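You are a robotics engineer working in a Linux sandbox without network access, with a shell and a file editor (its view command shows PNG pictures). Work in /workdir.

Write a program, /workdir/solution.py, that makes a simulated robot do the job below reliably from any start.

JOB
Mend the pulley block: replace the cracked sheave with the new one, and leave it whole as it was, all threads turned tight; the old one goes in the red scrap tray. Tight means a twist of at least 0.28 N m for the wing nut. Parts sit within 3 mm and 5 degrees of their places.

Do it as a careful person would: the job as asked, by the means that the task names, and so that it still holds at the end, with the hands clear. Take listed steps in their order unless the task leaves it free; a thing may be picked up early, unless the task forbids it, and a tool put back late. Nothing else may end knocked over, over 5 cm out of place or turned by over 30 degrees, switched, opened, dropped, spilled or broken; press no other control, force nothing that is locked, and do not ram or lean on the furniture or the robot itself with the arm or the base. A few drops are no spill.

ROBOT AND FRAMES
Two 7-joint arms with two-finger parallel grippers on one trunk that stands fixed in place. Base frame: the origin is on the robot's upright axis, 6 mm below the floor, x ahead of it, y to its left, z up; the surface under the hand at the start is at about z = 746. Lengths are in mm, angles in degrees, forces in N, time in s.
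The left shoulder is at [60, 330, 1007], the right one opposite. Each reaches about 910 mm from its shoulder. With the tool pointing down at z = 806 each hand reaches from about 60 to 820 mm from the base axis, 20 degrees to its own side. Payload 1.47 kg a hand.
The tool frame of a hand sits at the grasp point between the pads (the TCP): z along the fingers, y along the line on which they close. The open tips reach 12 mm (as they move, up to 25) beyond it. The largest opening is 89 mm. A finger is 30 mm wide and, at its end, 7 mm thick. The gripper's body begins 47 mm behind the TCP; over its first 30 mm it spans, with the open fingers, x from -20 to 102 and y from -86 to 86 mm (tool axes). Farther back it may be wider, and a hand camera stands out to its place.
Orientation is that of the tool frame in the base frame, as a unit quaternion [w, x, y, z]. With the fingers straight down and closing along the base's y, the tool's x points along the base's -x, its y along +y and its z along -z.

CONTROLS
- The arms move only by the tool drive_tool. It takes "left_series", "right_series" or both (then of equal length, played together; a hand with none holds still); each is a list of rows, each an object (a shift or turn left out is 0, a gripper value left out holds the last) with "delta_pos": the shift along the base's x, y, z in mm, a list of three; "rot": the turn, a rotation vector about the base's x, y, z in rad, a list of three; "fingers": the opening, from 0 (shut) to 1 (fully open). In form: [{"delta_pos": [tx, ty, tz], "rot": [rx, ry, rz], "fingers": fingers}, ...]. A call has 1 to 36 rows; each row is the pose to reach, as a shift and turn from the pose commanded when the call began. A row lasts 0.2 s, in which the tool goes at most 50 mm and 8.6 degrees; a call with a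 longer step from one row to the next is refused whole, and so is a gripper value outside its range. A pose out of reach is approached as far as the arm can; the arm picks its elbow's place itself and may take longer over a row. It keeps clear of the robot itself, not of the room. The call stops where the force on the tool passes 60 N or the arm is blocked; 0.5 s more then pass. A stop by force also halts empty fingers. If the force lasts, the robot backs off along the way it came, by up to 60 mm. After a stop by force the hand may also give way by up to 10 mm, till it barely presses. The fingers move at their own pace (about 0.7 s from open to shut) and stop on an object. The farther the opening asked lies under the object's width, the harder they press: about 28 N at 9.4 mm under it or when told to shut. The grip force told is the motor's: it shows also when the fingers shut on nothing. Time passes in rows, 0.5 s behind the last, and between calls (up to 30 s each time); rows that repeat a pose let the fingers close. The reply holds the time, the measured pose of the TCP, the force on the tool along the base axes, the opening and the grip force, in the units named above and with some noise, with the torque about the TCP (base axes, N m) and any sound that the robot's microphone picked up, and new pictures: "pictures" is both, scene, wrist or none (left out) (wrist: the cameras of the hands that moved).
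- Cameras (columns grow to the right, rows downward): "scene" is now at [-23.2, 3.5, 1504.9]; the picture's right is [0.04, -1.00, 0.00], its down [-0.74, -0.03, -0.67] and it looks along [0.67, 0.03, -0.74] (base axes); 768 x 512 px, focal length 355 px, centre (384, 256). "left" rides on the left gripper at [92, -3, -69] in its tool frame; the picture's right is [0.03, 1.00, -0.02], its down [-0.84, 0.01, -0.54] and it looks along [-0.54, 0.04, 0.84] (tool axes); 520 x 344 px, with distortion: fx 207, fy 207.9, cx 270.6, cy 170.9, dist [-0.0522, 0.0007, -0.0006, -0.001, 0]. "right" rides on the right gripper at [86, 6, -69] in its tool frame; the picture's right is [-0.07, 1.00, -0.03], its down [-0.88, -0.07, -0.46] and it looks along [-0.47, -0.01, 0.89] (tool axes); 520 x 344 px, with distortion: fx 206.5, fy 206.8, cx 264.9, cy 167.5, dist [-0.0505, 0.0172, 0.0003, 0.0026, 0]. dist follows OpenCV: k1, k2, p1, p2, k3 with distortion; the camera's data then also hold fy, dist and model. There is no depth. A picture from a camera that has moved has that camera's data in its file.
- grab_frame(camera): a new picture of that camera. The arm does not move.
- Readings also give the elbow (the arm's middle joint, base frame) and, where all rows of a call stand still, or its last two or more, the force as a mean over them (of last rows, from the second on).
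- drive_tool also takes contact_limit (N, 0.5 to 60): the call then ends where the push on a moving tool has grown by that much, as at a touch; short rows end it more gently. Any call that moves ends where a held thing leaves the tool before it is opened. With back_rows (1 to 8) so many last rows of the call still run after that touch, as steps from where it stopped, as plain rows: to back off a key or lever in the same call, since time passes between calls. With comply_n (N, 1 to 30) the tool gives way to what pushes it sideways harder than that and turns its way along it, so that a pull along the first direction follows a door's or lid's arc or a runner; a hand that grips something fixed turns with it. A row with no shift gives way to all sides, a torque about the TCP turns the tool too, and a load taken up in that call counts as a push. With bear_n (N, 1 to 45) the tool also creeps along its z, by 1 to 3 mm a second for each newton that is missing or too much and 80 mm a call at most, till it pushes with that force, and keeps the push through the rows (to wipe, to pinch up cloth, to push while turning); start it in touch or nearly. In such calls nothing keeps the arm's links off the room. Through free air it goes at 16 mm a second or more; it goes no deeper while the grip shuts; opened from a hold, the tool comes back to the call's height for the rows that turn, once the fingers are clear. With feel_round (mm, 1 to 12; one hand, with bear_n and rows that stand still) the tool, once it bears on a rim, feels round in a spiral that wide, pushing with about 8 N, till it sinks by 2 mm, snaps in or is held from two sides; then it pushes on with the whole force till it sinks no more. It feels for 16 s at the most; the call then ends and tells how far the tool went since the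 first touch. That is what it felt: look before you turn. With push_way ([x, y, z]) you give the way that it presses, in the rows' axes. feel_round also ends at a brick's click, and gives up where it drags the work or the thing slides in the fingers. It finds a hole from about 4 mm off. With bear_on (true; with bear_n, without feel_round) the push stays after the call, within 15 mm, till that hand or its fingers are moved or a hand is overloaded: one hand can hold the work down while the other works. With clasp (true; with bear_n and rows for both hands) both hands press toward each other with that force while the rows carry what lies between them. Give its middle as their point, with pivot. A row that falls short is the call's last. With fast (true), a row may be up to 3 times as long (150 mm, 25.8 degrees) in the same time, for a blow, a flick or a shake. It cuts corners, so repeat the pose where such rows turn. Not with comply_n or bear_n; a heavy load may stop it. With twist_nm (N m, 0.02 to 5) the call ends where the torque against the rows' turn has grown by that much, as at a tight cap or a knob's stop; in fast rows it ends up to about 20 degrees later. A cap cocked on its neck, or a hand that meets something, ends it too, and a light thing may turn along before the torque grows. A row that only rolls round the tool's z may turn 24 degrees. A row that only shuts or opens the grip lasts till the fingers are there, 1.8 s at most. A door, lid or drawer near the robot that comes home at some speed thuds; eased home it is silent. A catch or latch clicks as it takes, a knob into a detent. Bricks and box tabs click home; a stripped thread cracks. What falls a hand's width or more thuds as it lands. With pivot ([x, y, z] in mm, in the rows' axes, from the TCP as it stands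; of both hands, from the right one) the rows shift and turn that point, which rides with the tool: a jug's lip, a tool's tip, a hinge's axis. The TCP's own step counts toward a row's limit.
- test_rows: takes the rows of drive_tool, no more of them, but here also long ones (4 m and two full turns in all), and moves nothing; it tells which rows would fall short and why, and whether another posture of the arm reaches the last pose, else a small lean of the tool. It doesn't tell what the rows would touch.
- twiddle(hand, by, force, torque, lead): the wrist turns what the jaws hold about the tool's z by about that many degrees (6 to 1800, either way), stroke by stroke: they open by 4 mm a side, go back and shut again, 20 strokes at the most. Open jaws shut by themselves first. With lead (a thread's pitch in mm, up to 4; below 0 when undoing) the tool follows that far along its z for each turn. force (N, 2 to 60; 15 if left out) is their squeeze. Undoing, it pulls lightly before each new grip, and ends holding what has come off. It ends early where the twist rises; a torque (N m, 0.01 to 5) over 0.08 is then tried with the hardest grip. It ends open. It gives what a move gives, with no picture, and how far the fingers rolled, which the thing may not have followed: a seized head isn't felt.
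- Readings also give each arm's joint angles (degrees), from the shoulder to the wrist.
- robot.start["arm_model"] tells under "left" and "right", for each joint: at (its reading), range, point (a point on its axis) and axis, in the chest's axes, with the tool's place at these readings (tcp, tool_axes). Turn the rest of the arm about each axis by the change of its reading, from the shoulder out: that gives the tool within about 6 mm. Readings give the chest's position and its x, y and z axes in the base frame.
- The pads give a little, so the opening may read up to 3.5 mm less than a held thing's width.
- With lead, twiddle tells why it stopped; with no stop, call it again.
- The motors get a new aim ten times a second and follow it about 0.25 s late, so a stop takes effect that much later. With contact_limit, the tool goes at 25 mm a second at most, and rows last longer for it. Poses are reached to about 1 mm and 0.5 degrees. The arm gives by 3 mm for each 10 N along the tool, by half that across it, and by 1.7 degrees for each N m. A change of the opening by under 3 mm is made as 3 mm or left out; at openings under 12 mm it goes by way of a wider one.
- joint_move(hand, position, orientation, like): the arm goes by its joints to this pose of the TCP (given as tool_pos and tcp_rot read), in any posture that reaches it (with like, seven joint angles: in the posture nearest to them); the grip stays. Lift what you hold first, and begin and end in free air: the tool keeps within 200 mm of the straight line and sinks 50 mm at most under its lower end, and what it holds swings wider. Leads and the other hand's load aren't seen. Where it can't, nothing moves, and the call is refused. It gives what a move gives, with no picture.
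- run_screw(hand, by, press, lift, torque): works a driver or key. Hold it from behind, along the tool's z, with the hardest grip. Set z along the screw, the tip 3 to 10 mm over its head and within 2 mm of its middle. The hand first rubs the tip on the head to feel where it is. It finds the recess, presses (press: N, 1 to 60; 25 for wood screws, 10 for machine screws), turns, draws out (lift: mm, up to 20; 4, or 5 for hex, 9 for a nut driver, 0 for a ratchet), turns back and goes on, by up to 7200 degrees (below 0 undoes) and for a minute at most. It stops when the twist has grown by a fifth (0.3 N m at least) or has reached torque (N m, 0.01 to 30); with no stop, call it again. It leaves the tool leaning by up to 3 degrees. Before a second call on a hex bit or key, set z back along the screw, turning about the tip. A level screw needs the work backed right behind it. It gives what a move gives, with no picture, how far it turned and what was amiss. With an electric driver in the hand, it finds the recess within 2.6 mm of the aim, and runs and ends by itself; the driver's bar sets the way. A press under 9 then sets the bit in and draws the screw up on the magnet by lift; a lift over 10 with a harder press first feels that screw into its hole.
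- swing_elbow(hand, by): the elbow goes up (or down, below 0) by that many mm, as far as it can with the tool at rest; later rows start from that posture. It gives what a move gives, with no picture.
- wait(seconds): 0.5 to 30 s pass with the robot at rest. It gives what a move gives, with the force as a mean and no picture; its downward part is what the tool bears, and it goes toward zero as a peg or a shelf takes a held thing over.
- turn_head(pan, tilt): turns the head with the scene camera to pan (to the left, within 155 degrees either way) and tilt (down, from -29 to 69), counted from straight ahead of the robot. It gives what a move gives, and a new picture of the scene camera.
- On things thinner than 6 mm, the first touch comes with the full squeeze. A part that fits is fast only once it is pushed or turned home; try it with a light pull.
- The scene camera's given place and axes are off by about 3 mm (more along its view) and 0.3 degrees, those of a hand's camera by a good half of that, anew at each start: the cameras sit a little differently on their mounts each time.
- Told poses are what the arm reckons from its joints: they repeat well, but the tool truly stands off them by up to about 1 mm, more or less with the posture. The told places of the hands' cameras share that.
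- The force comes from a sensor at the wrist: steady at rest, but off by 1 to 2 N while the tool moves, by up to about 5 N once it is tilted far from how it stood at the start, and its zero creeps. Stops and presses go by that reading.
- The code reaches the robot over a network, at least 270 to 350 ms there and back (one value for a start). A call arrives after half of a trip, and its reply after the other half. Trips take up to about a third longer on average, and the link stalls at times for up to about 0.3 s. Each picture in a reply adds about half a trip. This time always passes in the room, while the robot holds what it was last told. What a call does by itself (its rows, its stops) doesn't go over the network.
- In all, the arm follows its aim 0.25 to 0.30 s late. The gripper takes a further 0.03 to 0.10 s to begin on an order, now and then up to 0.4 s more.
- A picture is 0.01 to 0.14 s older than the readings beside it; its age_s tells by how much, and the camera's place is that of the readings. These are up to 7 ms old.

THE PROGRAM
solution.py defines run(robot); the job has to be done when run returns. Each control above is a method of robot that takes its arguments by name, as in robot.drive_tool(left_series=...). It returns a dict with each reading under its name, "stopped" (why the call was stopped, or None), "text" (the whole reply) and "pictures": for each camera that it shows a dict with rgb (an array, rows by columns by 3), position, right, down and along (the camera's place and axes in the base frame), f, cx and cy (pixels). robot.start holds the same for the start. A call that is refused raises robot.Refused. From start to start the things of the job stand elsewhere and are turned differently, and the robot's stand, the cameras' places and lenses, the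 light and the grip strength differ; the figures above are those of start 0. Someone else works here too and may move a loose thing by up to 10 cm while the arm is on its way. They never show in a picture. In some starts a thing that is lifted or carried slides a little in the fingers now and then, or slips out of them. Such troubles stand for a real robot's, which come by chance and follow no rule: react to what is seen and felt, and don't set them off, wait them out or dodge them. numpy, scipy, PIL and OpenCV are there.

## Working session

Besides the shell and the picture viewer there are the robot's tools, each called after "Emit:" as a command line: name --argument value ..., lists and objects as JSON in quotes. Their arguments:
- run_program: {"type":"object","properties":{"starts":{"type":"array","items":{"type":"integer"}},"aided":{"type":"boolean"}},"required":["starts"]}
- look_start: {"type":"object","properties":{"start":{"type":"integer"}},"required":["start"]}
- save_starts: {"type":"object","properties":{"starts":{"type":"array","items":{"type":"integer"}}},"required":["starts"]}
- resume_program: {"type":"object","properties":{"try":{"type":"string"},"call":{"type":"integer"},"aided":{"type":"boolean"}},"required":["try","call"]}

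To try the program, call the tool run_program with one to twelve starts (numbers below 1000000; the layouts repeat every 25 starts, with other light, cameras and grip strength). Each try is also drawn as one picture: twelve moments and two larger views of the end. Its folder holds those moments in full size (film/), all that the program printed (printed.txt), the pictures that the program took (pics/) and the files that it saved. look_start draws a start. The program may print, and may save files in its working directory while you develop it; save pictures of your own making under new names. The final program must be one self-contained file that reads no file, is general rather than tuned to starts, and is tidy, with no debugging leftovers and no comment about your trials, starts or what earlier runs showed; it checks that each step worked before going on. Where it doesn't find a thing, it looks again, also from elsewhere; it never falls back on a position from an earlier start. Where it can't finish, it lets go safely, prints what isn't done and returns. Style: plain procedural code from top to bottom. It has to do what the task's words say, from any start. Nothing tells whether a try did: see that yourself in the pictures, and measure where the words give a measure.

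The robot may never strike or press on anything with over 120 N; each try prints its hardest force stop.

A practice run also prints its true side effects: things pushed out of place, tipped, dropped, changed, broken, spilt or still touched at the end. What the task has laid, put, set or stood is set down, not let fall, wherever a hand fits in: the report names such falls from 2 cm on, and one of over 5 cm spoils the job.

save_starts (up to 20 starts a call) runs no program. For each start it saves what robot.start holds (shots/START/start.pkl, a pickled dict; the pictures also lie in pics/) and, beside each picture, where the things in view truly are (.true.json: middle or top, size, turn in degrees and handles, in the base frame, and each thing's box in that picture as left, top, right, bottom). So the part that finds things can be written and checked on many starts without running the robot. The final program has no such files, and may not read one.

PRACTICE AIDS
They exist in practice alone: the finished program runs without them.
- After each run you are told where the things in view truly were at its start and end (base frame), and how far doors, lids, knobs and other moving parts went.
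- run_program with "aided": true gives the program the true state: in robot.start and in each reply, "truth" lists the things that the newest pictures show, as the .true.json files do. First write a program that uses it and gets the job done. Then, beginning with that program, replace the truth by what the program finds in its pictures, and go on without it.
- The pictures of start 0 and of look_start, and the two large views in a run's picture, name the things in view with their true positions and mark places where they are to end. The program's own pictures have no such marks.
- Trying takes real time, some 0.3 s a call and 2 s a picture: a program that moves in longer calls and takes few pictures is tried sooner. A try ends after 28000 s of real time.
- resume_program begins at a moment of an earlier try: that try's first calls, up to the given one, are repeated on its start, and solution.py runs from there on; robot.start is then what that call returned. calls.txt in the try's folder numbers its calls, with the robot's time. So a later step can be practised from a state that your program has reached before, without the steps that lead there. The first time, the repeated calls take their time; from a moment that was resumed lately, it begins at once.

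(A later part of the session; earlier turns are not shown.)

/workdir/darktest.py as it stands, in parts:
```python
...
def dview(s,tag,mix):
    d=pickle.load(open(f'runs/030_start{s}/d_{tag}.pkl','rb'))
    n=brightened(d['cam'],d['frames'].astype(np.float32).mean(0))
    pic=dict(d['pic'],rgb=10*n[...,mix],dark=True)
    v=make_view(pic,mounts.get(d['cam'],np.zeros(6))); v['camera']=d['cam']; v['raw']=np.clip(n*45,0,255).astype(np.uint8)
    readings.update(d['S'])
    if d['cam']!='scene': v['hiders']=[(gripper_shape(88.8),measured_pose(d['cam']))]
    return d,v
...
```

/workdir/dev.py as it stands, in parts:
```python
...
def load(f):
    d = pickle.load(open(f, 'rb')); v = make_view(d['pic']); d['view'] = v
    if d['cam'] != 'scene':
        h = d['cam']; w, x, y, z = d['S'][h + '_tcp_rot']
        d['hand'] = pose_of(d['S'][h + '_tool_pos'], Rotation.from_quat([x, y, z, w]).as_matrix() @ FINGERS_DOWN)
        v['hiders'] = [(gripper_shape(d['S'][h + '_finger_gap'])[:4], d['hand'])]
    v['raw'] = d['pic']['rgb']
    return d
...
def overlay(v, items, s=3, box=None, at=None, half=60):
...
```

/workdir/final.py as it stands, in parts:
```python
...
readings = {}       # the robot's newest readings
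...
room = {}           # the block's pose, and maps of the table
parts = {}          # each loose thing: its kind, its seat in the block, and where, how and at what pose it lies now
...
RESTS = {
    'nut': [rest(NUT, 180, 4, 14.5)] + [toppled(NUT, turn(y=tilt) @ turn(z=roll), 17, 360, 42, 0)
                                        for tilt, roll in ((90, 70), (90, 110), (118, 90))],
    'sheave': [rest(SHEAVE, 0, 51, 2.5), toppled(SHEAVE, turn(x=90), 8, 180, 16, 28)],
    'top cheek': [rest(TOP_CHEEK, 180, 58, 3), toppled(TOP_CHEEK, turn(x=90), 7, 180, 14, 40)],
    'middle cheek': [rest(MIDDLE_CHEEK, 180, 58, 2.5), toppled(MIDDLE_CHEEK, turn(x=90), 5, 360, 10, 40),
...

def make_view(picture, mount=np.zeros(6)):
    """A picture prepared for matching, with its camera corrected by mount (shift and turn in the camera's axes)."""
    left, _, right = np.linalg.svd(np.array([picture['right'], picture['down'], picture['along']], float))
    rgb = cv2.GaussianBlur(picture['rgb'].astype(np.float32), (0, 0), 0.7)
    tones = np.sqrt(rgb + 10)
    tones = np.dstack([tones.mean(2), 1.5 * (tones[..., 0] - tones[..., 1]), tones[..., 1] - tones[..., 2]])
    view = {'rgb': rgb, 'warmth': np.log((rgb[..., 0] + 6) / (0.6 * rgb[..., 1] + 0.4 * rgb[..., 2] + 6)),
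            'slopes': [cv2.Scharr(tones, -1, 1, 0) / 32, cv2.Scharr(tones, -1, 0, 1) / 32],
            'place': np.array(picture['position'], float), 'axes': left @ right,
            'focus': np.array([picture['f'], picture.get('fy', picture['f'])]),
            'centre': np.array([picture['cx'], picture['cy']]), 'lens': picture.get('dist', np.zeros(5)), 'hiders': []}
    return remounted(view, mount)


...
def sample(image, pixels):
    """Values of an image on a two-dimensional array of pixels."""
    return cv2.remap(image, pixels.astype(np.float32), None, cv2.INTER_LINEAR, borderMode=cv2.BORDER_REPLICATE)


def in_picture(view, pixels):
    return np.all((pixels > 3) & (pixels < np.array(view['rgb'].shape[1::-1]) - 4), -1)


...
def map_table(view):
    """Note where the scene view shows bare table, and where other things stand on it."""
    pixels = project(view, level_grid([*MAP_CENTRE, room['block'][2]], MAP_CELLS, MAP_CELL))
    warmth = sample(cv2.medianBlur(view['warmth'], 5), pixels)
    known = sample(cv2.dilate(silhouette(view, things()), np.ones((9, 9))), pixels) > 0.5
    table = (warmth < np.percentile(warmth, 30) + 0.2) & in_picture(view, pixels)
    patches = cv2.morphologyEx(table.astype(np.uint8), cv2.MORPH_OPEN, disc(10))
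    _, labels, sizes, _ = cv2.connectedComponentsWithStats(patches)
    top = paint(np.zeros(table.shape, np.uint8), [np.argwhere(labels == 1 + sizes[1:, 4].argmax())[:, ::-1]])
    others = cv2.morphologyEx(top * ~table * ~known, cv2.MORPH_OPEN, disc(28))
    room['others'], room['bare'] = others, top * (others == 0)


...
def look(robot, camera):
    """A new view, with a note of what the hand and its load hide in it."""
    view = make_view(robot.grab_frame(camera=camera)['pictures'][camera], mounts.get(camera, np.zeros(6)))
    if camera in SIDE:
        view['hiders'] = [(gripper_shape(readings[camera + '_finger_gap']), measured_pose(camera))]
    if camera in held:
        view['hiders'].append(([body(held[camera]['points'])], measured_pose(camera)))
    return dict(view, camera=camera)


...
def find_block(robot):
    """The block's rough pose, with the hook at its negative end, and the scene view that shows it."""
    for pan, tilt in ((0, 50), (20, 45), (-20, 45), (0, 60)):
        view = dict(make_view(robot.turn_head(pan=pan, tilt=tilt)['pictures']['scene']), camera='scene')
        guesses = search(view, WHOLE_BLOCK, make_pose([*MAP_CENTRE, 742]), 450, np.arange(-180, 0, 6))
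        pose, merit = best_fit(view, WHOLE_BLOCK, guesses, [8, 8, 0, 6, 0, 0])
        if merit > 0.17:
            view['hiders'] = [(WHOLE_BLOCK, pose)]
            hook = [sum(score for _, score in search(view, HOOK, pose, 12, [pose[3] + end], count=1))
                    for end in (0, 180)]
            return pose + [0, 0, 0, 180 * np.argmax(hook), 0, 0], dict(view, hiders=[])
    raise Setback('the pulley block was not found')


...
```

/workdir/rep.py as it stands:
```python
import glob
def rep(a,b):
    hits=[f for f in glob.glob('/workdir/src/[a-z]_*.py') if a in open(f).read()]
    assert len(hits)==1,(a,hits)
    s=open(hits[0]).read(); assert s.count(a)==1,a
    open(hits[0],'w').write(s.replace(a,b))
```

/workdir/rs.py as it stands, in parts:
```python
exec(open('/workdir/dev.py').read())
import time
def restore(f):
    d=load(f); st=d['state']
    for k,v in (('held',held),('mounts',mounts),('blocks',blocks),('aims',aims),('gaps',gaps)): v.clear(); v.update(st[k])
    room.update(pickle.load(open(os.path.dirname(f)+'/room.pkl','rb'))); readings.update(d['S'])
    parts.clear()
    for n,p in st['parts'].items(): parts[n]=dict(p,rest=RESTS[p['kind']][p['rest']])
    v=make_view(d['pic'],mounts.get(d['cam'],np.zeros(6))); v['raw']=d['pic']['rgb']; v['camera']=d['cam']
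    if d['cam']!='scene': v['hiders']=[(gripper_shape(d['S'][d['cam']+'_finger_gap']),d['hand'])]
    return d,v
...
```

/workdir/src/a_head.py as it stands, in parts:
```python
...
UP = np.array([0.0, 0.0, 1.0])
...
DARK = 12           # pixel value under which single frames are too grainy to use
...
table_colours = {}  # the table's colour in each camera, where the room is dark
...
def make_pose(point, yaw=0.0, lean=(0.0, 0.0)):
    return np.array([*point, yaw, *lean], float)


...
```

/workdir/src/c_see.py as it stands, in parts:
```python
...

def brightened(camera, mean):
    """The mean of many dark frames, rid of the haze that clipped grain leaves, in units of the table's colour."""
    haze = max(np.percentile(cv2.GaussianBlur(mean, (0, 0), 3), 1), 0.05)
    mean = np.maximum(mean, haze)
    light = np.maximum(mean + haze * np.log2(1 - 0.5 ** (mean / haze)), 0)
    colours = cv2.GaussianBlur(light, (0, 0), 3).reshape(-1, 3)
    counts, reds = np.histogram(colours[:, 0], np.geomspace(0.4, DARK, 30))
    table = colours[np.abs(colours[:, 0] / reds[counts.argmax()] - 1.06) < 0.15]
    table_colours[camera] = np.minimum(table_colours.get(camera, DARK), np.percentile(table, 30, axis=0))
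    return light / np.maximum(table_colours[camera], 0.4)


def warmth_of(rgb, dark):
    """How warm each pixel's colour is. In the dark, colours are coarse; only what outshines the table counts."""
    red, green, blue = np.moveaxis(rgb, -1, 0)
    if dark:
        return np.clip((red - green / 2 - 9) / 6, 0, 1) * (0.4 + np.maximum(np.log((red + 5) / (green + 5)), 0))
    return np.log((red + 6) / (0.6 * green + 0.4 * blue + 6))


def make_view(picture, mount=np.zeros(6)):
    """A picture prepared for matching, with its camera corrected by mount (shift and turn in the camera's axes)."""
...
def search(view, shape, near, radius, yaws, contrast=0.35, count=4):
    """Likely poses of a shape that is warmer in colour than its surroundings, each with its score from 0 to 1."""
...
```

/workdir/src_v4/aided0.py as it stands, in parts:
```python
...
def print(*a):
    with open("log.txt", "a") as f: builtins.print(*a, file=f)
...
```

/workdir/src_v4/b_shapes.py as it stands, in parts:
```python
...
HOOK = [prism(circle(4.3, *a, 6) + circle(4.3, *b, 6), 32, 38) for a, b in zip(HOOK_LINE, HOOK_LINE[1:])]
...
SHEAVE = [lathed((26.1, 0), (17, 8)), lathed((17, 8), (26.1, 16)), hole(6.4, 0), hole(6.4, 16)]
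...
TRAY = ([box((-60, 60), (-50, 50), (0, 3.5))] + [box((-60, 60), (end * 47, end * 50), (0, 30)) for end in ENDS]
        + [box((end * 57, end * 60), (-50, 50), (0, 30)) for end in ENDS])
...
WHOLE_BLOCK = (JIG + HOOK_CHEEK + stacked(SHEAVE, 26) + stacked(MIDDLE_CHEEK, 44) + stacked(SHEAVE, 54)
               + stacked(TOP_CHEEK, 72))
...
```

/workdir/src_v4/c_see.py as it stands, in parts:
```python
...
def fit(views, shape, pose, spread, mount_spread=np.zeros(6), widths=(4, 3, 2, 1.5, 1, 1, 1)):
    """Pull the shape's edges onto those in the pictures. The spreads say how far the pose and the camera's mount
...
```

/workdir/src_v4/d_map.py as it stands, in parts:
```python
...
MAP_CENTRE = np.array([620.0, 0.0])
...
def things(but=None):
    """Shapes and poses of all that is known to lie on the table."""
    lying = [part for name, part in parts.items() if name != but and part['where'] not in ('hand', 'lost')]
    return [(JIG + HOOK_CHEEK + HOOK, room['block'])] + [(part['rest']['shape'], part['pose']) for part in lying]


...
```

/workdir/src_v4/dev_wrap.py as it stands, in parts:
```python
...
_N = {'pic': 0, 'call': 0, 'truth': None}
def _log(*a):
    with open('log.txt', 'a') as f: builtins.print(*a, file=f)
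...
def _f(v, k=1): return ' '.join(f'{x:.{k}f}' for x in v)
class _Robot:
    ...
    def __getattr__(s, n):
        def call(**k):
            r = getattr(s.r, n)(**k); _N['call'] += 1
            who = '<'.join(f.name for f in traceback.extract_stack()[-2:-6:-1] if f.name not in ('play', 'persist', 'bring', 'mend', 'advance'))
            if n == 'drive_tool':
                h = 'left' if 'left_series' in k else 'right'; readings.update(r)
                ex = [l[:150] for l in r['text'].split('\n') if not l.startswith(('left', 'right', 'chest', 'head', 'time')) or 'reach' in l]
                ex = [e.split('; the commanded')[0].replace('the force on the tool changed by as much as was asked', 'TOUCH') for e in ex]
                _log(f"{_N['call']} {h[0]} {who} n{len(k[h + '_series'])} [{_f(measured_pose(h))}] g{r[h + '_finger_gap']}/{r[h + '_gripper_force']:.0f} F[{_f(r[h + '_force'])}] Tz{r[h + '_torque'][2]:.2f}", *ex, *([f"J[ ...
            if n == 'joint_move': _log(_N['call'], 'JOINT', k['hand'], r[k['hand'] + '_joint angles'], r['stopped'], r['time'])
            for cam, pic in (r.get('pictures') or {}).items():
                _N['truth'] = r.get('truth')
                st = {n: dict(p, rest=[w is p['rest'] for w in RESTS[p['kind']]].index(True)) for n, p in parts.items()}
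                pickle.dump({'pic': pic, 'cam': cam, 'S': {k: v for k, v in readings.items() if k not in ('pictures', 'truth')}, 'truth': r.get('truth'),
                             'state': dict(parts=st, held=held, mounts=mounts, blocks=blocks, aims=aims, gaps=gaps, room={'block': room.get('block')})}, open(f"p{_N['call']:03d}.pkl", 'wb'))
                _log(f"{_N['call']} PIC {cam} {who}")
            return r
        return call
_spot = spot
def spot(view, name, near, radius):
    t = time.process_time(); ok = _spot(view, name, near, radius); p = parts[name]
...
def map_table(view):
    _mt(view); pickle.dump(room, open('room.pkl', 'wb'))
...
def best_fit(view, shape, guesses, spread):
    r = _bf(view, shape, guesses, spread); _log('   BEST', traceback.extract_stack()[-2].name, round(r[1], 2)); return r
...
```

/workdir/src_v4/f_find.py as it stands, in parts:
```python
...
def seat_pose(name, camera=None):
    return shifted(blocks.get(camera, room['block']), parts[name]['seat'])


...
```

View /workdir/mine/darktest.png

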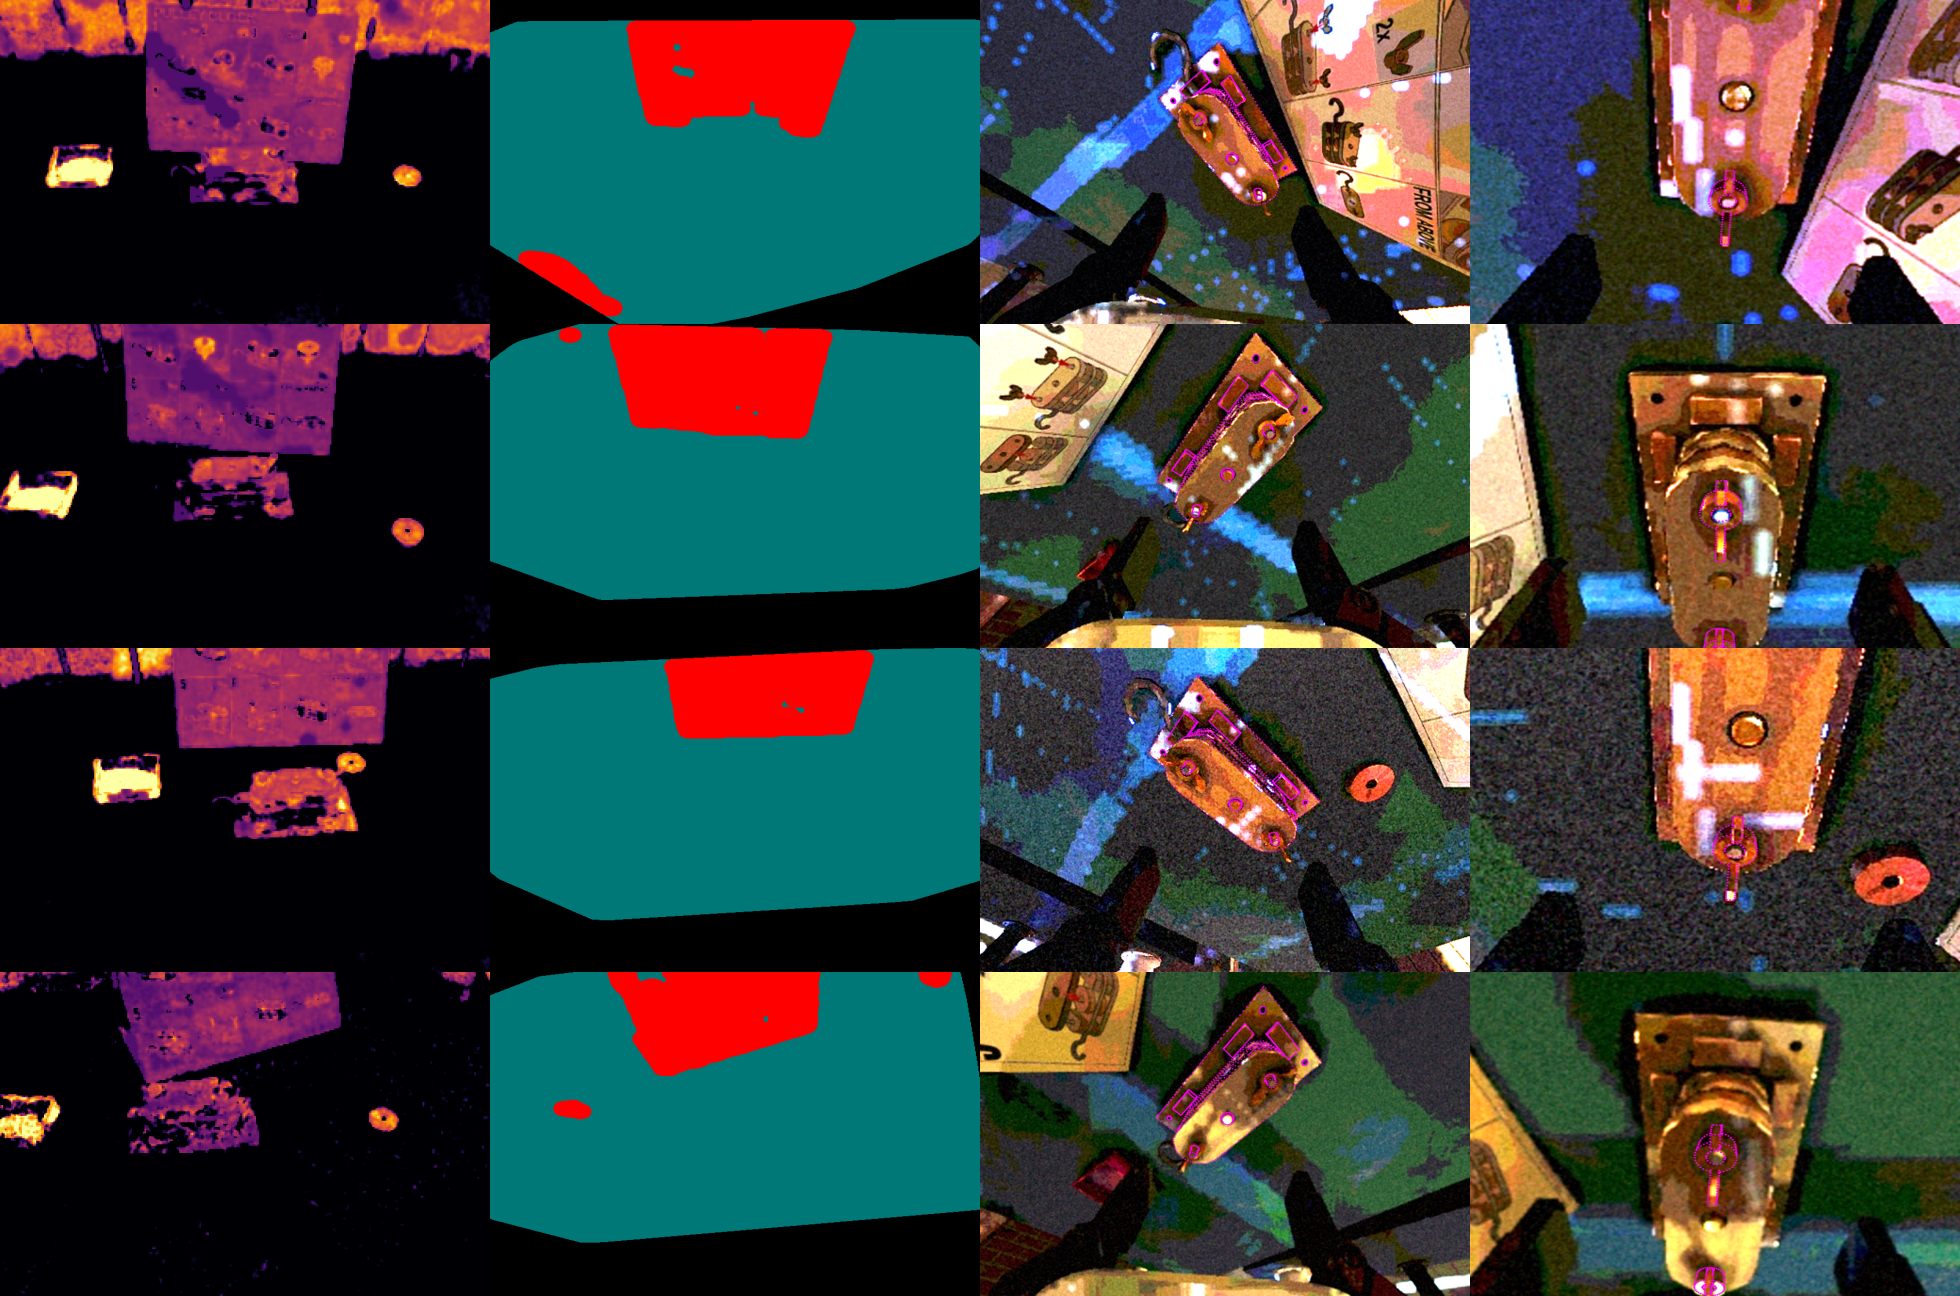

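```bash
cd /workdir && cat > darktest2.py <<'E'
from darktest import *
import json
def lit():
    for r in sorted(glob.glob('runs/024_start2??')+glob.glob('runs/023_start2??')):
        if '219' in r: continue
        f=sorted(glob.glob(r+'/pics/*_scene.json'))[1]; pic=json.load(open(f)); pic['rgb']=cv2.imread(f[:-4]+'png')[...,::-1]
        yield r[-3:],make_view(pic)
def dark():
    for s in (219,3000,3003,3055):
        table_colours.clear(); v=dview(s,'scene',[0,1,1])[1]
        for k in (1,5,7):
            yield f'{s}/{k}',dict(v,warmth=cv2.morphologyEx(v['warmth'],cv2.MORPH_CLOSE,np.ones((k,k))))
for name,v in list(dark())+list(lit()):
    guesses=search(v,WHOLE_BLOCK,make_pose([*MAP_CENTRE,742]),450,np.arange(-180,0,6),count=24)
    R=[(fit([v],WHOLE_BLOCK,g,[8,8,0,6,0,0]),sc) for g,sc in guesses]
    M=[r[2]*sc for r,sc in R]; i=int(np.argmax(M)); pose=R[i][0][0]
    other=max([m for m,(r,_) in zip(M,R) if np.linalg.norm(r[0][:2]-pose[:2])>25],default=0)
    vv=dict(v,hiders=[(WHOLE_BLOCK,pose)])
    hook=[round(float(fit([vv],HOOK,pose+[0,0,0,e,0,0],[2,2,0,0,0,0],widths=(1.5,1,1))[2]),2) for e in (0,180)]
    hs=[round(sum(sc for _,sc in search(vv,HOOK,pose,12,[pose[3]+e],count=1)),2) for e in (0,180)]
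    t=[(round(sc,2),float(round(fit([vv],TRAY,g,[4,4,0,6,0,0])[2],2))) for g,sc in search(vv,TRAY,make_pose([*MAP_CENTRE,742]),560,np.arange(0,180,10),1.3,1)]
    print(name,pose[:4],'rank',i,'score %.2f match %.2f merit %.2f other %.2f'%(R[i][1],R[i][0][2],M[i],other),'hook',hook,hs,'tray',t)
E
python3 darktest2.py; python3 - <<'E'
import cv2,glob,numpy as np
v=sorted((np.percentile(cv2.imread(f)[::4,::4],40),f) for f in glob.glob('/workdir/runs/02[34]_*/pics/*.png')+glob.glob('/workdir/shots/*/pics/*.png')+glob.glob('/workdir/runs/030_*/pics/*0_*.png'))
print([x for x in v if x[0]<12][-3:],[x for x in v if x[0]>=12][:3])
E
```

```text
219/1 [645.79   1.55 742.   -90.04] rank 5 score 0.42 match 0.36 merit 0.15 other 0.09 hook [0.29, 0.12] [0, 0] tray [(0.61, 0.48)]
219/5 [645.79   1.55 742.   -90.04] rank 1 score 0.49 match 0.36 merit 0.18 other 0.09 hook [0.29, 0.12] [0, 0] tray [(0.67, 0.48)]
219/7 [645.79   1.55 742.   -90.04] rank 0 score 0.52 match 0.36 merit 0.19 other 0.09 hook [0.29, 0.12] [0, 0] tray [(0.74, 0.48)]
3000/1 [666.88  23.42 742.   -86.58] rank 0 score 0.59 match 0.44 merit 0.26 other 0.11 hook [0.28, 0.1] [0, 0] tray [(0.51, 0.34)]
3000/5 [666.88  23.42 742.   -86.58] rank 0 score 0.57 match 0.44 merit 0.25 other 0.12 hook [0.28, 0.1] [0, 0] tray [(0.54, 0.55)]
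3000/7 [666.88  23.42 742.   -86.58] rank 0 score 0.60 match 0.44 merit 0.26 other 0.12 hook [0.28, 0.1] [0, 0] tray [(0.57, 0.55)]
3003/1 [688.81 -85.46 742.   -85.19] rank 0 score 0.70 match 0.38 merit 0.27 other 0.11 hook [0.35, 0.13] [0, 0] tray [(0.67, 0.58)]
3003/5 [688.81 -85.46 742.   -85.19] rank 0 score 0.74 match 0.38 merit 0.28 other 0.11 hook [0.35, 0.13] [0, 0] tray [(0.71, 0.58)]
3003/7 [688.81 -85.46 742.   -85.19] rank 0 score 0.78 match 0.38 merit 0.29 other 0.12 hook [0.35, 0.13] [0, 0] tray [(0.75, 0.58)]
3055/1 [709.72  91.47 742.   -82.94] rank 0 score 0.53 match 0.38 merit 0.20 other 0.10 hook [0.25, 0.16] [0, 0] tray [(0.44, 0.3)]
3055/5 [709.72  91.47 742.   -82.94] rank 0 score 0.62 match 0.38 merit 0.24 other 0.13 hook [0.25, 0.16] [0, 0] tray [(0.52, 0.32)]
3055/7 [709.72  91.47 742.   -82.94] rank 0 score 0.63 match 0.38 merit 0.24 other 0.12 hook [0.25, 0.16] [0, 0] tray [(0.57, 0.32)]
200 [663.82  31.5  742.   -87.52] rank 0 score 0.71 match 0.62 merit 0.44 other 0.17 hook [0.43, 0.07] [0.36, 0] tray [(0.64, 0.71)]
201 [715.85  81.64 742.   -80.34] rank 0 score 0.61 match 0.58 merit 0.35 other 0.14 hook [0.43, 0.07] [0.4, 0] tray [(0.7, 0.7)]
202 [676.37 -75.19 742.   -88.8 ] rank 0 score 0.60 match 0.52 merit 0.31 other 0.14 hook [0.4, 0.06] [0.41, 0] tray [(0.73, 0.65)]
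203 [687.29 -85.76 742.   -84.67] rank 0 score 0.73 match 0.53 merit 0.38 other 0.16 hook [0.38, 0.05] [0.32, 0] tray [(0.74, 0.71)]
205 [689.93  84.8  742.   -83.19] rank 0 score 0.57 match 0.40 merit 0.23 other 0.13 hook [0.21, 0.04] [0.41, 0] tray [(0.63, 0.67)]
206 [703.28 -89.   742.   -97.48] rank 0 score 0.66 match 0.59 merit 0.39 other 0.15 hook [0.38, 0.08] [0.43, 0] tray [(0.77, 0.66)]
207 [ 686.57 -108.52  742.    -87.74] rank 0 score 0.66 match 0.55 merit 0.36 other 0.15 hook [0.43, 0.06] [0.28, 0] tray [(0.68, 0.67)]
208 [ 692.27 -108.53  742.    -94.13] rank 0 score 0.59 match 0.52 merit 0.31 other 0.13 hook [0.38, 0.06] [0.33, 0] tray [(0.66, 0.67)]
209 [677.23  11.22 742.   -92.82] rank 0 score 0.66 match 0.56 merit 0.37 other 0.16 hook [0.37, 0.08] [0.42, 0] tray [(0.74, 0.68)]
210 [ 686.85 -173.87  742.    -92.32] rank 0 score 0.57 match 0.44 merit 0.25 other 0.19 hook [0.25, 0.06] [0.35, 0] tray [(0.79, 0.65)]
211 [703.18 124.51 742.   -81.96] rank 0 score 0.65 match 0.55 merit 0.36 other 0.15 hook [0.37, 0.05] [0.35, 0] tray [(0.64, 0.64)]
212 [693.79  27.72 742.   -85.73] rank 0 score 0.66 match 0.62 merit 0.41 other 0.19 hook [0.46, 0.06] [0.42, 0] tray [(0.63, 0.68)]
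213 [708.06  67.79 742.   -86.74] rank 0 score 0.56 match 0.36 merit 0.20 other 0.12 hook [0.4, 0.05] [0.37, 0] tray [(0.76, 0.67)]
214 [681.08 -11.17 742.   -87.28] rank 0 score 0.61 match 0.56 merit 0.34 other 0.18 hook [0.43, 0.05] [0.42, 0] tray [(0.67, 0.68)]
215 [679.84 -67.47 742.   -90.3 ] rank 0 score 0.66 match 0.56 merit 0.37 other 0.16 hook [0.42, 0.04] [0.33, 0] tray [(0.72, 0.69)]
216 [ 700.86 -184.49  742.   -103.72] rank 0 score 0.63 match 0.41 merit 0.26 other 0.21 hook [0.2, 0.04] [0.26, 0] tray [(0.79, 0.64)]
217 [697.76 -55.69 742.   -88.74] rank 0 score 0.59 match 0.56 merit 0.33 other 0.15 hook [0.4, 0.05] [0.37, 0] tray [(0.72, 0.71)]
218 [ 715.1  -162.89  742.    -83.45] rank 0 score 0.67 match 0.52 merit 0.35 other 0.15 hook [0.39, 0.06] [0.25, 0] tray [(0.79, 0.65)]
220 [648.05 -91.96 742.   -87.47] rank 0 score 0.75 match 0.55 merit 0.41 other 0.16 hook [0.42, 0.07] [0.39, 0] tray [(0.76, 0.68)]
221 [704.62 -25.16 742.   -98.01] rank 0 score 0.64 match 0.56 merit 0.35 other 0.13 hook [0.39, 0.07] [0.3, 0] tray [(0.73, 0.67)]
222 [636.23  65.98 742.   -90.17] rank 0 score 0.70 match 0.60 merit 0.42 other 0.15 hook [0.41, 0.08] [0.4, 0] tray [(0.71, 0.62)]
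[(np.float64(2.0), '/workdir/runs/030_start3000/pics/030_scene.png'), (np.float64(2.0), '/workdir/shots/3000/pics/000_scene.png'), (np.float64(2.0), '/workdir/shots/3087/pics/000_scene.png')] [(np.float64(35.0), '/workdir/runs/023_start205/pics/180_left.png'), (np.float64(41.0), '/workdir/runs/023_start203/pics/200_left.png'), (np.float64(43.0), '/workdir/runs/023_start207/pics/216_left.png')]
```

```bash
cd /workdir && python3 - <<'E'
from rep import rep
rep('''def brightened(camera, mean):
    """The mean of many dark frames, rid of the haze that clipped grain leaves, in units of the table's colour."""
''','''def brightened(camera, mean):
    """The mean of many dark frames, rid of the haze that clipped grain leaves, and scaled so that the table is a grey
    of 10. Green stands in for blue, which is too faint to use."""
''')
rep('''    return light / np.maximum(table_colours[camera], 0.4)
''','''    return 10 * (light / np.maximum(table_colours[camera], 0.4))[..., [0, 1, 1]]


def expose(robot, camera):
    """A new picture; in the dark, the brightened mean of as many frames as the camera's grain calls for."""
    picture = robot.grab_frame(camera=camera)['pictures'][camera]
    if np.percentile(picture['rgb'], 40) > DARK:
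        return picture
    frames, needed = [picture['rgb']], 32
    while len(frames) < needed:
        frames.append(robot.grab_frame(camera=camera)['pictures'][camera]['rgb'])
        if len(frames) == 16:
            needed = np.clip(100 * np.median(np.var(frames, 0)), needed, 144)
    return dict(picture, rgb=brightened(camera, np.mean(frames, 0, np.float32)), dark=True)
''')
rep('''    """How warm each pixel's colour is. In the dark, colours are coarse; only what outshines the table counts."""
    red, green, blue = np.moveaxis(rgb, -1, 0)
    if dark:
        return np.clip((red - green / 2 - 9) / 6, 0, 1) * (0.4 + np.maximum(np.log((red + 5) / (green + 5)), 0))
    return np.log((red + 6) / (0.6 * green + 0.4 * blue + 6))
''','''    """How warm each pixel's colour is. In the dark, only what outshines the table counts, with its gaps filled."""
    red, green, blue = np.moveaxis(rgb, -1, 0)
    if not dark:
        return np.log((red + 6) / (0.6 * green + 0.4 * blue + 6))
    warmth = np.clip((red - green / 2 - 9) / 6, 0, 1) * (0.4 + np.maximum(np.log((red + 5) / (green + 5)), 0))
    return cv2.morphologyEx(warmth, cv2.MORPH_CLOSE, np.ones((7, 7)))
''')
rep('''make_view(robot.grab_frame(camera=camera)['pictures'][camera], mounts''','''make_view(expose(robot, camera), mounts''')
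rep('''def make_view(picture, mount=np.zeros(6)):''','''def make_view(picture, mount):''')
rep('''        view = dict(make_view(robot.turn_head(pan=pan, tilt=tilt)['pictures']['scene']), camera='scene')
        guesses = search(view, WHOLE_BLOCK, make_pose([*MAP_CENTRE, 742]), 450, np.arange(-180, 0, 6))
        pose, merit = best_fit(view, WHOLE_BLOCK, guesses, [8, 8, 0, 6, 0, 0])
        if merit > 0.17:
            view['hiders'] = [(WHOLE_BLOCK, pose)]
            hook = [sum(score for _, score in search(view, HOOK, pose, 12, [pose[3] + end], count=1))
                    for end in (0, 180)]
            return pose + [0, 0, 0, 180 * np.argmax(hook), 0, 0], dict(view, hiders=[])
''','''        robot.turn_head(pan=pan, tilt=tilt)
        view = look(robot, 'scene')
        guesses = search(view, WHOLE_BLOCK, make_pose([*MAP_CENTRE, 742]), 450, np.arange(-180, 0, 6), count=12)
        pose, merit = best_fit(view, WHOLE_BLOCK, guesses, [8, 8, 0, 6, 0, 0])
        if merit > 0.14:
            around, both_ways = dict(view, hiders=[(WHOLE_BLOCK, pose)]), (pose, pose + [0, 0, 0, 180, 0, 0])
            hooks = [fit([around], HOOK, way, [2, 2, 0, 0, 0, 0], widths=(1.5, 1, 1))[2] for way in both_ways]
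            return both_ways[np.argmax(hooks)], view
''')
rep('''    table = (warmth < np.percentile(warmth, 30) + 0.2) & in_picture(view, pixels)
''','''    black = sample(cv2.medianBlur(view['rgb'][..., 1], 5), pixels) < 5
    table = (warmth < np.percentile(warmth, 30) + 0.2) & ~black & in_picture(view, pixels)
''')
s=open('/workdir/src/dev_wrap.py').read()
i=s.index("            for cam, pic in (r.get('pictures')"); j=s.index("            return r\n        return call")
s=s[:i]+"            if r.get('pictures'): _N['truth'] = r.get('truth')\n"+s[j:]
s=s.replace("_spot = spot\n",'''_expose = expose
def expose(robot, cam):
    pic = _expose(robot, cam)
    st = {n: dict(p, rest=[w is p['rest'] for w in RESTS[p['kind']]].index(True)) for n, p in parts.items()}
    pickle.dump({'pic': dict(pic, rgb=pic['rgb'].astype(np.float16)) if pic.get('dark') else pic, 'cam': cam, 'S': {k: v for k, v in readings.items() if k not in ('pictures', 'truth')}, 'truth': _N['truth'],
                 'state': dict(parts=st, held=held, mounts=mounts, blocks=blocks, aims=aims, gaps=gaps, room={'block': room.get('block')})}, open(f"p{_N['call']:03d}.pkl", 'wb'))
    _log(f"{_N['call']} PIC {cam} {traceback.extract_stack()[-3].name}", _f(table_colours.get(cam, []), 2))
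    return pic
_spot = spot
''')
open('/workdir/src/dev_wrap.py','w').write(s)
s=open('/workdir/dev.py').read().replace("make_view(d['pic'])","make_view(d['pic'], np.zeros(6))"); open('/workdir/dev.py','w').write(s)
s=open('/workdir/rs.py').read().replace("v['raw']=d['pic']['rgb']","v['raw']=np.clip(d['pic']['rgb'].astype(float)*(4 if d['pic'].get('dark') else 1),0,255).astype(np.uint8)"); open('/workdir/rs.py','w').write(s)
E
./build.sh; awk 'length>120{print FNR": "length}' final.py; python3 - <<'E'
import pickle,itertools,numpy as np,time
import final as F
for s in (219,3000,3003,3055):
    d=pickle.load(open(f'/workdir/runs/030_start{s}/d_scene.pkl','rb')); it=itertools.cycle(d['frames']); n=[0]
    class R:
        def turn_head(s,**k): pass
        def grab_frame(s,camera): n[0]+=1; return {'pictures':{camera:dict(d['pic'],rgb=next(it))}}
    F.table_colours.clear(); t=time.time(); p,v=F.find_block(R()); F.room['block']=p; F.map_table(v); print(s,p.round(),n,time.time()-t,F.room['bare'].sum(),F.room['others'].sum(),v['warmth'].dtype)
E
```

```text
1493 final.py
219 [646.   2. 742. -90.   0.   0.] [91] 2.6370770931243896 229338 57482 float32
3000 [667.  23. 742. -87.   0.   0.] [63] 2.570601224899292 224551 45667 float32
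3003 [689. -85. 742. -85.   0.   0.] [78] 2.5935678482055664 229230 38706 float32
3055 [710.  91. 742. -83.   0.   0.] [144] 2.61138916015625 224733 37687 float32
```

Emit:
run_program --starts '[219,3000,3003,3055]' --aided true

```text
start 219: the program ran to its end; ended at 9375 s after 15250 calls; force stops 0; side effects: none; picture: runs/031_start219/film.png
truly, at the start (base frame, mm): new sheave middle [664.0, -341.0, 744.0], turned 146.0 degrees; middle cheek middle [649.0, -1.0, 794.0], turned -90.0 degrees; sheave middle [649.0, -1.0, 798.0], turned -90.0 degrees; top cheek middle [649.0, -1.0, 815.0], turned -90.0 degrees; wing nut middle [648.0, 56.0, 834.0], turned -90.0 degrees; wing nut middle [649.0, -58.0, 834.0], turned -90.0 degrees; cracked sheave middle [649.0, -1.0, 770.0], turned -90.0 degrees; red scrap tray inside top [688.0, 341.0, 740.0], turned -88.0 degrees; hook cheek middle [649.0, 37.0, 791.0], turned -90.0 degrees; red scrap tray middle [688.0, 341.0, 751.0], turned -88.0 degrees
truly, at the end (base frame, mm): new sheave middle [664.0, -341.0, 744.0], turned 146.0 degrees; middle cheek middle [501.0, -260.0, 750.0], turned -90.0 degrees; sheave middle [381.0, -79.0, 744.0], turned -90.0 degrees; top cheek middle [461.0, 161.0, 743.0], turned -90.0 degrees; wing nut middle [500.0, 0.0, 748.0], turned 43.0 degrees; wing nut middle [500.0, -99.0, 748.0], turned -43.0 degrees; cracked sheave middle [649.0, -1.0, 770.0], turned -90.0 degrees; red scrap tray inside top [688.0, 341.0, 740.0], turned -88.0 degrees; red scrap tray middle [688.0, 341.0, 751.0], turned -88.0 degrees
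[2964] lower sheave to the tray: the fingers met something on the way down
[4294] lower sheave to the tray: the fingers did not close on it
[4599] lower sheave to the tray: the fingers did not close on it
[6324] lower sheave to the tray: the fingers met something on the way down
[7658] lower sheave to the tray: the fingers did not close on it
[7968] lower sheave to the tray: the fingers met something on the way down
[9297] lower sheave to the tray: the fingers did not close on it
[9604] lower sheave to the tray: the fingers did not close on it
[10932] lower sheave to the tray: the fingers did not close on it
[11980] lower sheave to the tray: the fingers did not close on it
[12287] lower sheave to the tray: the fingers did not close on it
[13615] lower sheave to the tray: the fingers did not close on it
[13917] lower sheave to the tray: the fingers did not close on it
[15249] lower sheave to the tray: the fingers did not close on it
[15249] The block is not mended; gave up on: lower sheave to the tray. hook-end nut: table, tail-end nut: table, top cheek: table, upper sheave: table, middle cheek: table, lower sheave: askew, new sheave: table

start 3000: the program ran to its end; ended at 10054 s after 14779 calls; force stops 0; side effects: none; picture: runs/031_start3000/film.png
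truly, at the start (base frame, mm): new sheave middle [571.0, -285.0, 754.0], turned 85.0 degrees; middle cheek middle [664.0, 27.0, 804.0], turned -87.0 degrees; sheave middle [664.0, 27.0, 808.0], turned -87.0 degrees; top cheek middle [664.0, 27.0, 825.0], turned -87.0 degrees; wing nut middle [661.0, 84.0, 844.0], turned -87.0 degrees; wing nut middle [666.0, -30.0, 844.0], turned -87.0 degrees; cracked sheave middle [664.0, 27.0, 780.0], turned -87.0 degrees; red scrap tray inside top [667.0, 396.0, 749.0], turned -97.0 degrees; red scrap tray middle [667.0, 396.0, 761.0], turned -97.0 degrees; hook cheek middle [662.0, 65.0, 801.0], turned -87.0 degrees
truly, at the end (base frame, mm): new sheave middle [571.0, -285.0, 754.0], turned 85.0 degrees; middle cheek middle [501.0, 279.0, 760.0], turned -87.0 degrees; sheave middle [420.0, 100.0, 754.0], turned -87.0 degrees; top cheek middle [480.0, -142.0, 753.0], turned -87.0 degrees; wing nut middle [521.0, 19.0, 758.0], turned 45.0 degrees; wing nut middle [520.0, 119.0, 758.0], turned 138.0 degrees; cracked sheave middle [664.0, 26.0, 780.0], turned -87.0 degrees; red scrap tray inside top [667.0, 396.0, 749.0], turned -97.0 degrees; red scrap tray middle [667.0, 396.0, 761.0], turned -97.0 degrees
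[2262] lower sheave to the tray: it was not found
[3213] lower sheave to the tray: it was not found
[4169] lower sheave to the tray: it was not found
[5111] lower sheave to the tray: it was not found
[6055] lower sheave to the tray: it was not found
[7005] lower sheave to the tray: it was not found
[7953] lower sheave to the tray: it was not found
[8900] lower sheave to the tray: the left arm fell short
[9885] lower sheave to the tray: it was not found
[10866] lower sheave to the tray: it was not found
[11855] lower sheave to the tray: it was not found
[12838] lower sheave to the tray: it was not found
[13808] lower sheave to the tray: it was not found
[14775] lower sheave to the tray: it was not found
[14775] The block is not mended; gave up on: lower sheave to the tray. hook-end nut: table, tail-end nut: table, top cheek: table, upper sheave: table, middle cheek: table, lower sheave: askew, new sheave: table

start 3003: the program ran to its end; ended at 21911 s after 36269 calls; force stops 0; side effects: none; picture: runs/031_start3003/film.png
truly, at the start (base frame, mm): new sheave middle [824.0, -205.0, 740.0], turned 158.0 degrees; middle cheek middle [696.0, -83.0, 790.0], turned -85.0 degrees; sheave middle [696.0, -83.0, 794.0], turned -85.0 degrees; top cheek middle [696.0, -83.0, 811.0], turned -85.0 degrees; wing nut middle [691.0, -26.0, 830.0], turned -85.0 degrees; wing nut middle [701.0, -140.0, 830.0], turned -85.0 degrees; cracked sheave middle [696.0, -83.0, 766.0], turned -85.0 degrees; red scrap tray inside top [775.0, 229.0, 735.0], turned -82.0 degrees; hook cheek middle [693.0, -45.0, 787.0], turned -85.0 degrees
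truly, at the end (base frame, mm): new sheave middle [824.0, -205.0, 740.0], turned 158.0 degrees; middle cheek middle [581.0, -341.0, 746.0], turned -85.0 degrees; sheave middle [460.0, -160.0, 740.0], turned -85.0 degrees; top cheek middle [521.0, 80.0, 739.0], turned -84.0 degrees; wing nut middle [560.0, -80.0, 744.0], turned -42.0 degrees; wing nut middle [559.0, -181.0, 744.0], turned -52.0 degrees; cracked sheave middle [696.0, -84.0, 766.0], turned -85.0 degrees; red scrap tray inside top [775.0, 229.0, 735.0], turned -82.0 degrees
[4759] lower sheave to the tray: it was not found
[7015] lower sheave to the tray: it was not found
[9271] lower sheave to the tray: it was not found
[11962] lower sheave to the tray: it was not found
[14654] lower sheave to the tray: it was not found
[16910] lower sheave to the tray: it was not found
[19601] lower sheave to the tray: it was not found
[21858] lower sheave to the tray: it was not found
[24114] lower sheave to the tray: it was not found
[26370] lower sheave to the tray: it was not found
[29061] lower sheave to the tray: it was not found
[31318] lower sheave to the tray: it was not found
[34009] lower sheave to the tray: it was not found
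[36265] lower sheave to the tray: it was not found
[36265] The block is not mended; gave up on: lower sheave to the tray. hook-end nut: table, tail-end nut: table, top cheek: table, upper sheave: table, middle cheek: table, lower sheave: lost, new sheave: table

start 3055: the program ran to its end; ended at 7461 s after 12020 calls; force stops 0; side effects: none; picture: runs/031_start3055/film.png
truly, at the start (base frame, mm): new sheave middle [702.0, -243.0, 752.0], turned -94.0 degrees; middle cheek middle [696.0, 89.0, 802.0], turned -83.0 degrees; sheave middle [696.0, 89.0, 806.0], turned -83.0 degrees; top cheek middle [696.0, 89.0, 823.0], turned -83.0 degrees; wing nut middle [688.0, 145.0, 842.0], turned -83.0 degrees; wing nut middle [703.0, 32.0, 842.0], turned -83.0 degrees; cracked sheave middle [696.0, 89.0, 778.0], turned -83.0 degrees; red scrap tray inside top [696.0, 395.0, 748.0], turned -95.0 degrees; hook cheek middle [691.0, 127.0, 799.0], turned -83.0 degrees; red scrap tray middle [696.0, 395.0, 759.0], turned -95.0 degrees
truly, at the end (base frame, mm): new sheave middle [702.0, -243.0, 752.0], turned -94.0 degrees; middle cheek middle [521.0, -180.0, 758.0], turned -83.0 degrees; sheave middle [440.0, -19.0, 752.0], turned -82.0 degrees; top cheek middle [519.0, 240.0, 751.0], turned -83.0 degrees; wing nut middle [560.0, 80.0, 756.0], turned 52.0 degrees; wing nut middle [559.0, -20.0, 756.0], turned 43.0 degrees; cracked sheave middle [695.0, 89.0, 778.0], turned -83.0 degrees; red scrap tray inside top [696.0, 395.0, 748.0], turned -95.0 degrees; red scrap tray middle [696.0, 395.0, 759.0], turned -95.0 degrees
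[1759] lower sheave to the tray: it was not found
[2536] lower sheave to the tray: it was not found
[3325] lower sheave to the tray: it was not found
[4123] lower sheave to the tray: it was not found
[4915] lower sheave to the tray: it was not found
[5704] lower sheave to the tray: it was not found
[6496] lower sheave to the tray: it was not found
[7287] lower sheave to the tray: it was not found
[8070] lower sheave to the tray: it was not found
[8853] lower sheave to the tray: it was not found
[9650] lower sheave to the tray: it was not found
[10442] lower sheave to the tray: it was not found
[11225] lower sheave to the tray: it was not found
[12017] lower sheave to the tray: it was not found
[12017] The block is not mended; gave up on: lower sheave to the tray. hook-end nut: table, tail-end nut: table, top cheek: table, upper sheave: table, middle cheek: table, lower sheave: lost, new sheave: table
```

```bash
cd /workdir; df -h . | tail -1; for s in 219 3000 3003 3055; do echo "== $s"; grep -E "TONE|SEAT|PIC|BLOCK|FALLEN" runs/031_start$s/log.txt | head -32 | cut -c1-150 | grep -v "PIC.*\(measure\|look_round\)"; done; cat > darkcr.py <<'E'
exec(open('/workdir/rs.py').read())
rows=[]
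for s in (219,3000,3003,3055):
    L=open(f'runs/031_start{s}/log.txt').read().split('BRING lower sheave')[1]
    ns=re.findall(r'(\d+) PIC',L)[:4]; row=[]
    for n in ns:
        d,v=restore(f'runs/031_start{s}/p{int(n):03d}.pkl')
        row.append(overlay(v,[],3,at=seat_pose('lower sheave')[:3]+12*UP,half=60))
    d,v=restore(f'runs/031_start{s}/p{int(ns[0]):03d}.pkl'); v['hiders']+=things('lower sheave')
    row.append(overlay(v,[(SHEAVE,seat_pose('lower sheave'))],3,at=seat_pose('lower sheave')[:3]+12*UP,half=60))
    rows.append(np.hstack(row))
cv2.imwrite('mine/darkcr.png',np.vstack(rows))
E
python3 darkcr.py
```

```text
/dev/vda        252G   22G   60G  27% /
== 219
94 PIC scene find_block 1.03 0.96 0.12
   BLOCK right 648.08 -1.36 735.98 -89.62 0.00 0.00 | 0.46 0.76 2.85 -0.04 -0.07 -0.03
   BLOCK left 648.48 -1.40 736.41 -89.56 0.00 0.00 | -1.31 1.25 1.33 0.08 -0.16 -0.11
845 PIC left locate 0.98 0.96 0.16
   SEAT hook-end nut 0.3 0.0 0.1 -0.1 0.0 0.0 0.53
1026 PIC left locate 0.98 0.96 0.16
1078 PIC right locate 1.05 1.04 0.14
   SEAT tail-end nut 0.5 -0.1 0.7 1.4 0.0 0.0 0.48
1164 PIC right locate 1.04 1.04 0.14
1221 PIC right locate 1.04 1.04 0.14
   SEAT top cheek -0.8 -0.3 -0.7 0.0 0.0 0.0 0.56
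1281 PIC right locate 1.04 1.04 0.14
1332 PIC right locate 1.04 1.03 0.14
   SEAT upper sheave -0.5 -0.1 0.1 0.0 0.0 0.0 0.65
1385 PIC right inspect 1.04 1.03 0.14
   TONE 4.66
   TONE 4.26
1442 PIC right locate 1.04 1.03 0.14
   SEAT upper sheave -0.7 -0.4 0.2 0.0 0.0 0.0 0.58
1501 PIC right locate 1.04 1.02 0.10
1555 PIC right locate 1.04 1.02 0.10
   SEAT middle cheek -0.2 0.1 -0.7 0.0 0.0 0.0 0.44
1614 PIC right locate 1.04 1.02 0.08
1668 PIC right locate 1.04 1.02 0.08
   SEAT lower sheave -0.3 -0.3 0.2 0.0 0.0 0.0 0.33
== 3000
67 PIC scene find_block 1.06 1.10 1.10
   BLOCK right 664.72 27.05 746.09 -87.53 0.00 0.00 | 1.46 1.25 -1.47 0.02 -0.03 0.01
   BLOCK left 664.32 27.36 745.38 -87.27 0.00 0.00 | -0.93 2.43 -3.09 -0.03 -0.21 -0.16
502 PIC left locate 0.90 0.91 0.88
   SEAT hook-end nut -0.2 -0.0 -0.4 0.5 0.0 0.0 0.6
595 PIC left locate 0.90 0.91 0.88
658 PIC right locate 1.06 0.96 0.81
   SEAT tail-end nut 0.6 0.1 -0.0 -0.5 0.0 0.0 0.43
758 PIC right locate 1.06 0.96 0.81
821 PIC left locate 0.90 0.91 0.88
   SEAT top cheek -0.2 -0.1 -0.5 0.0 0.0 0.0 0.5
887 PIC left locate 0.90 0.91 0.88
949 PIC left locate 0.90 0.91 0.88
   SEAT upper sheave -0.2 -0.7 -0.2 0.0 0.0 0.0 0.52
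1010 PIC left inspect 0.90 0.91 0.88
   TONE 4.46
   TONE 4.04
1068 PIC left locate 0.90 0.91 0.88
   SEAT upper sheave -0.1 -0.5 -0.3 0.0 0.0 0.0 0.48
1134 PIC left locate 0.90 0.91 0.88
1194 PIC left locate 0.90 0.91 0.88
   SEAT middle cheek -0.1 -0.4 0.1 0.0 0.0 0.0 0.47
1257 PIC left locate 0.90 0.91 0.88
1319 PIC left locate 0.90 0.91 0.88
   SEAT lower sheave -0.2 -0.4 4.0 0.0 0.0 0.0 0.3
== 3003
83 PIC scene find_block 0.80 0.81 0.80
   BLOCK right 696.22 -82.78 732.02 -84.83 0.00 0.00 | 1.08 -0.77 0.41 -0.05 -0.16 -0.08
667 PIC right locate 0.91 0.98 0.94
   SEAT hook-end nut -0.2 -0.1 0.3 -1.5 0.0 0.0 0.45
848 PIC right locate 0.91 0.98 0.94
993 PIC right locate 0.91 0.97 0.91
   SEAT tail-end nut 0.4 0.0 0.4 1.5 0.0 0.0 0.55
1174 PIC right locate 0.91 0.97 0.91
1319 PIC right locate 0.91 0.97 0.91
   SEAT top cheek -0.6 -0.2 0.0 0.0 0.0 0.0 0.54
1473 PIC right locate 0.91 0.97 0.91
1618 PIC right locate 0.91 0.97 0.91
   SEAT upper sheave -0.3 -1.0 0.7 0.0 0.0 0.0 0.56
1762 PIC right inspect 0.91 0.97 0.91
   TONE 4.81
   TONE 4.86
1907 PIC right locate 0.91 0.97 0.91
   SEAT upper sheave -0.4 -0.6 0.9 0.0 0.0 0.0 0.49
2061 PIC right locate 0.91 0.97 0.91
2206 PIC right locate 0.91 0.96 0.91
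   SEAT middle cheek -0.5 -0.4 -0.1 0.0 0.0 0.0 0.45
2360 PIC right locate 0.91 0.96 0.91
2505 PIC right locate 0.91 0.96 0.91
   SEAT lower sheave -0.7 0.1 3.7 0.0 0.0 0.0 0.31
   SEAT lower sheave -0.4 -0.5 0.3 0.0 0.0 0.0 0.34
   FALLEN lower sheave False lost 0 [696.2 -82.8 758.0 -84.8 0.0 0.0] 8.0s ('cracked sheave', [696.0, -84.0, 766.0], -85.0, 0)
== 3055
147 PIC scene find_block 0.60 0.65 0.56
   BLOCK left 696.06 88.69 744.78 -82.53 0.00 0.00 | -1.01 -1.34 -1.54 0.09 0.09 0.03
325 PIC left locate 0.67 1.00 1.04
   SEAT hook-end nut 0.0 -0.0 -0.4 -0.3 0.0 0.0 0.48
406 PIC left locate 0.67 1.00 1.04
454 PIC left locate 0.67 1.00 1.04
   SEAT tail-end nut 0.4 0.1 -0.3 -0.3 0.0 0.0 0.48
535 PIC left locate 0.66 0.97 1.04
580 PIC left locate 0.66 0.97 1.04
   SEAT top cheek -0.3 0.4 -0.4 0.0 0.0 0.0 0.51
631 PIC left locate 0.66 0.97 1.04
676 PIC left locate 0.66 0.97 1.04
   SEAT upper sheave -0.6 -0.5 0.5 0.0 0.0 0.0 0.48
720 PIC left inspect 0.66 0.97 1.04
   TONE 4.98
   TONE 4.38
768 PIC left locate 0.66 0.97 1.04
   SEAT upper sheave -0.5 -0.4 0.5 0.0 0.0 0.0 0.52
822 PIC left locate 0.66 0.97 1.04
867 PIC left locate 0.66 0.97 1.04
   SEAT middle cheek -0.7 0.5 -0.9 0.0 0.0 0.0 0.46
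921 PIC left locate 0.66 0.97 1.04
966 PIC left locate 0.66 0.97 1.04
   SEAT lower sheave -0.3 -0.3 -0.2 0.0 0.0 0.0 0.27
   SEAT lower sheave -0.4 0.1 0.0 0.0 0.0 0.0 0.33
   FALLEN lower sheave False lost 0 [696.1 88.7 770.8 -82.5 0.0 0.0] 7.4s ('cracked sheave', [695.0, 89.0, 778.0], -83.0, 0)
```

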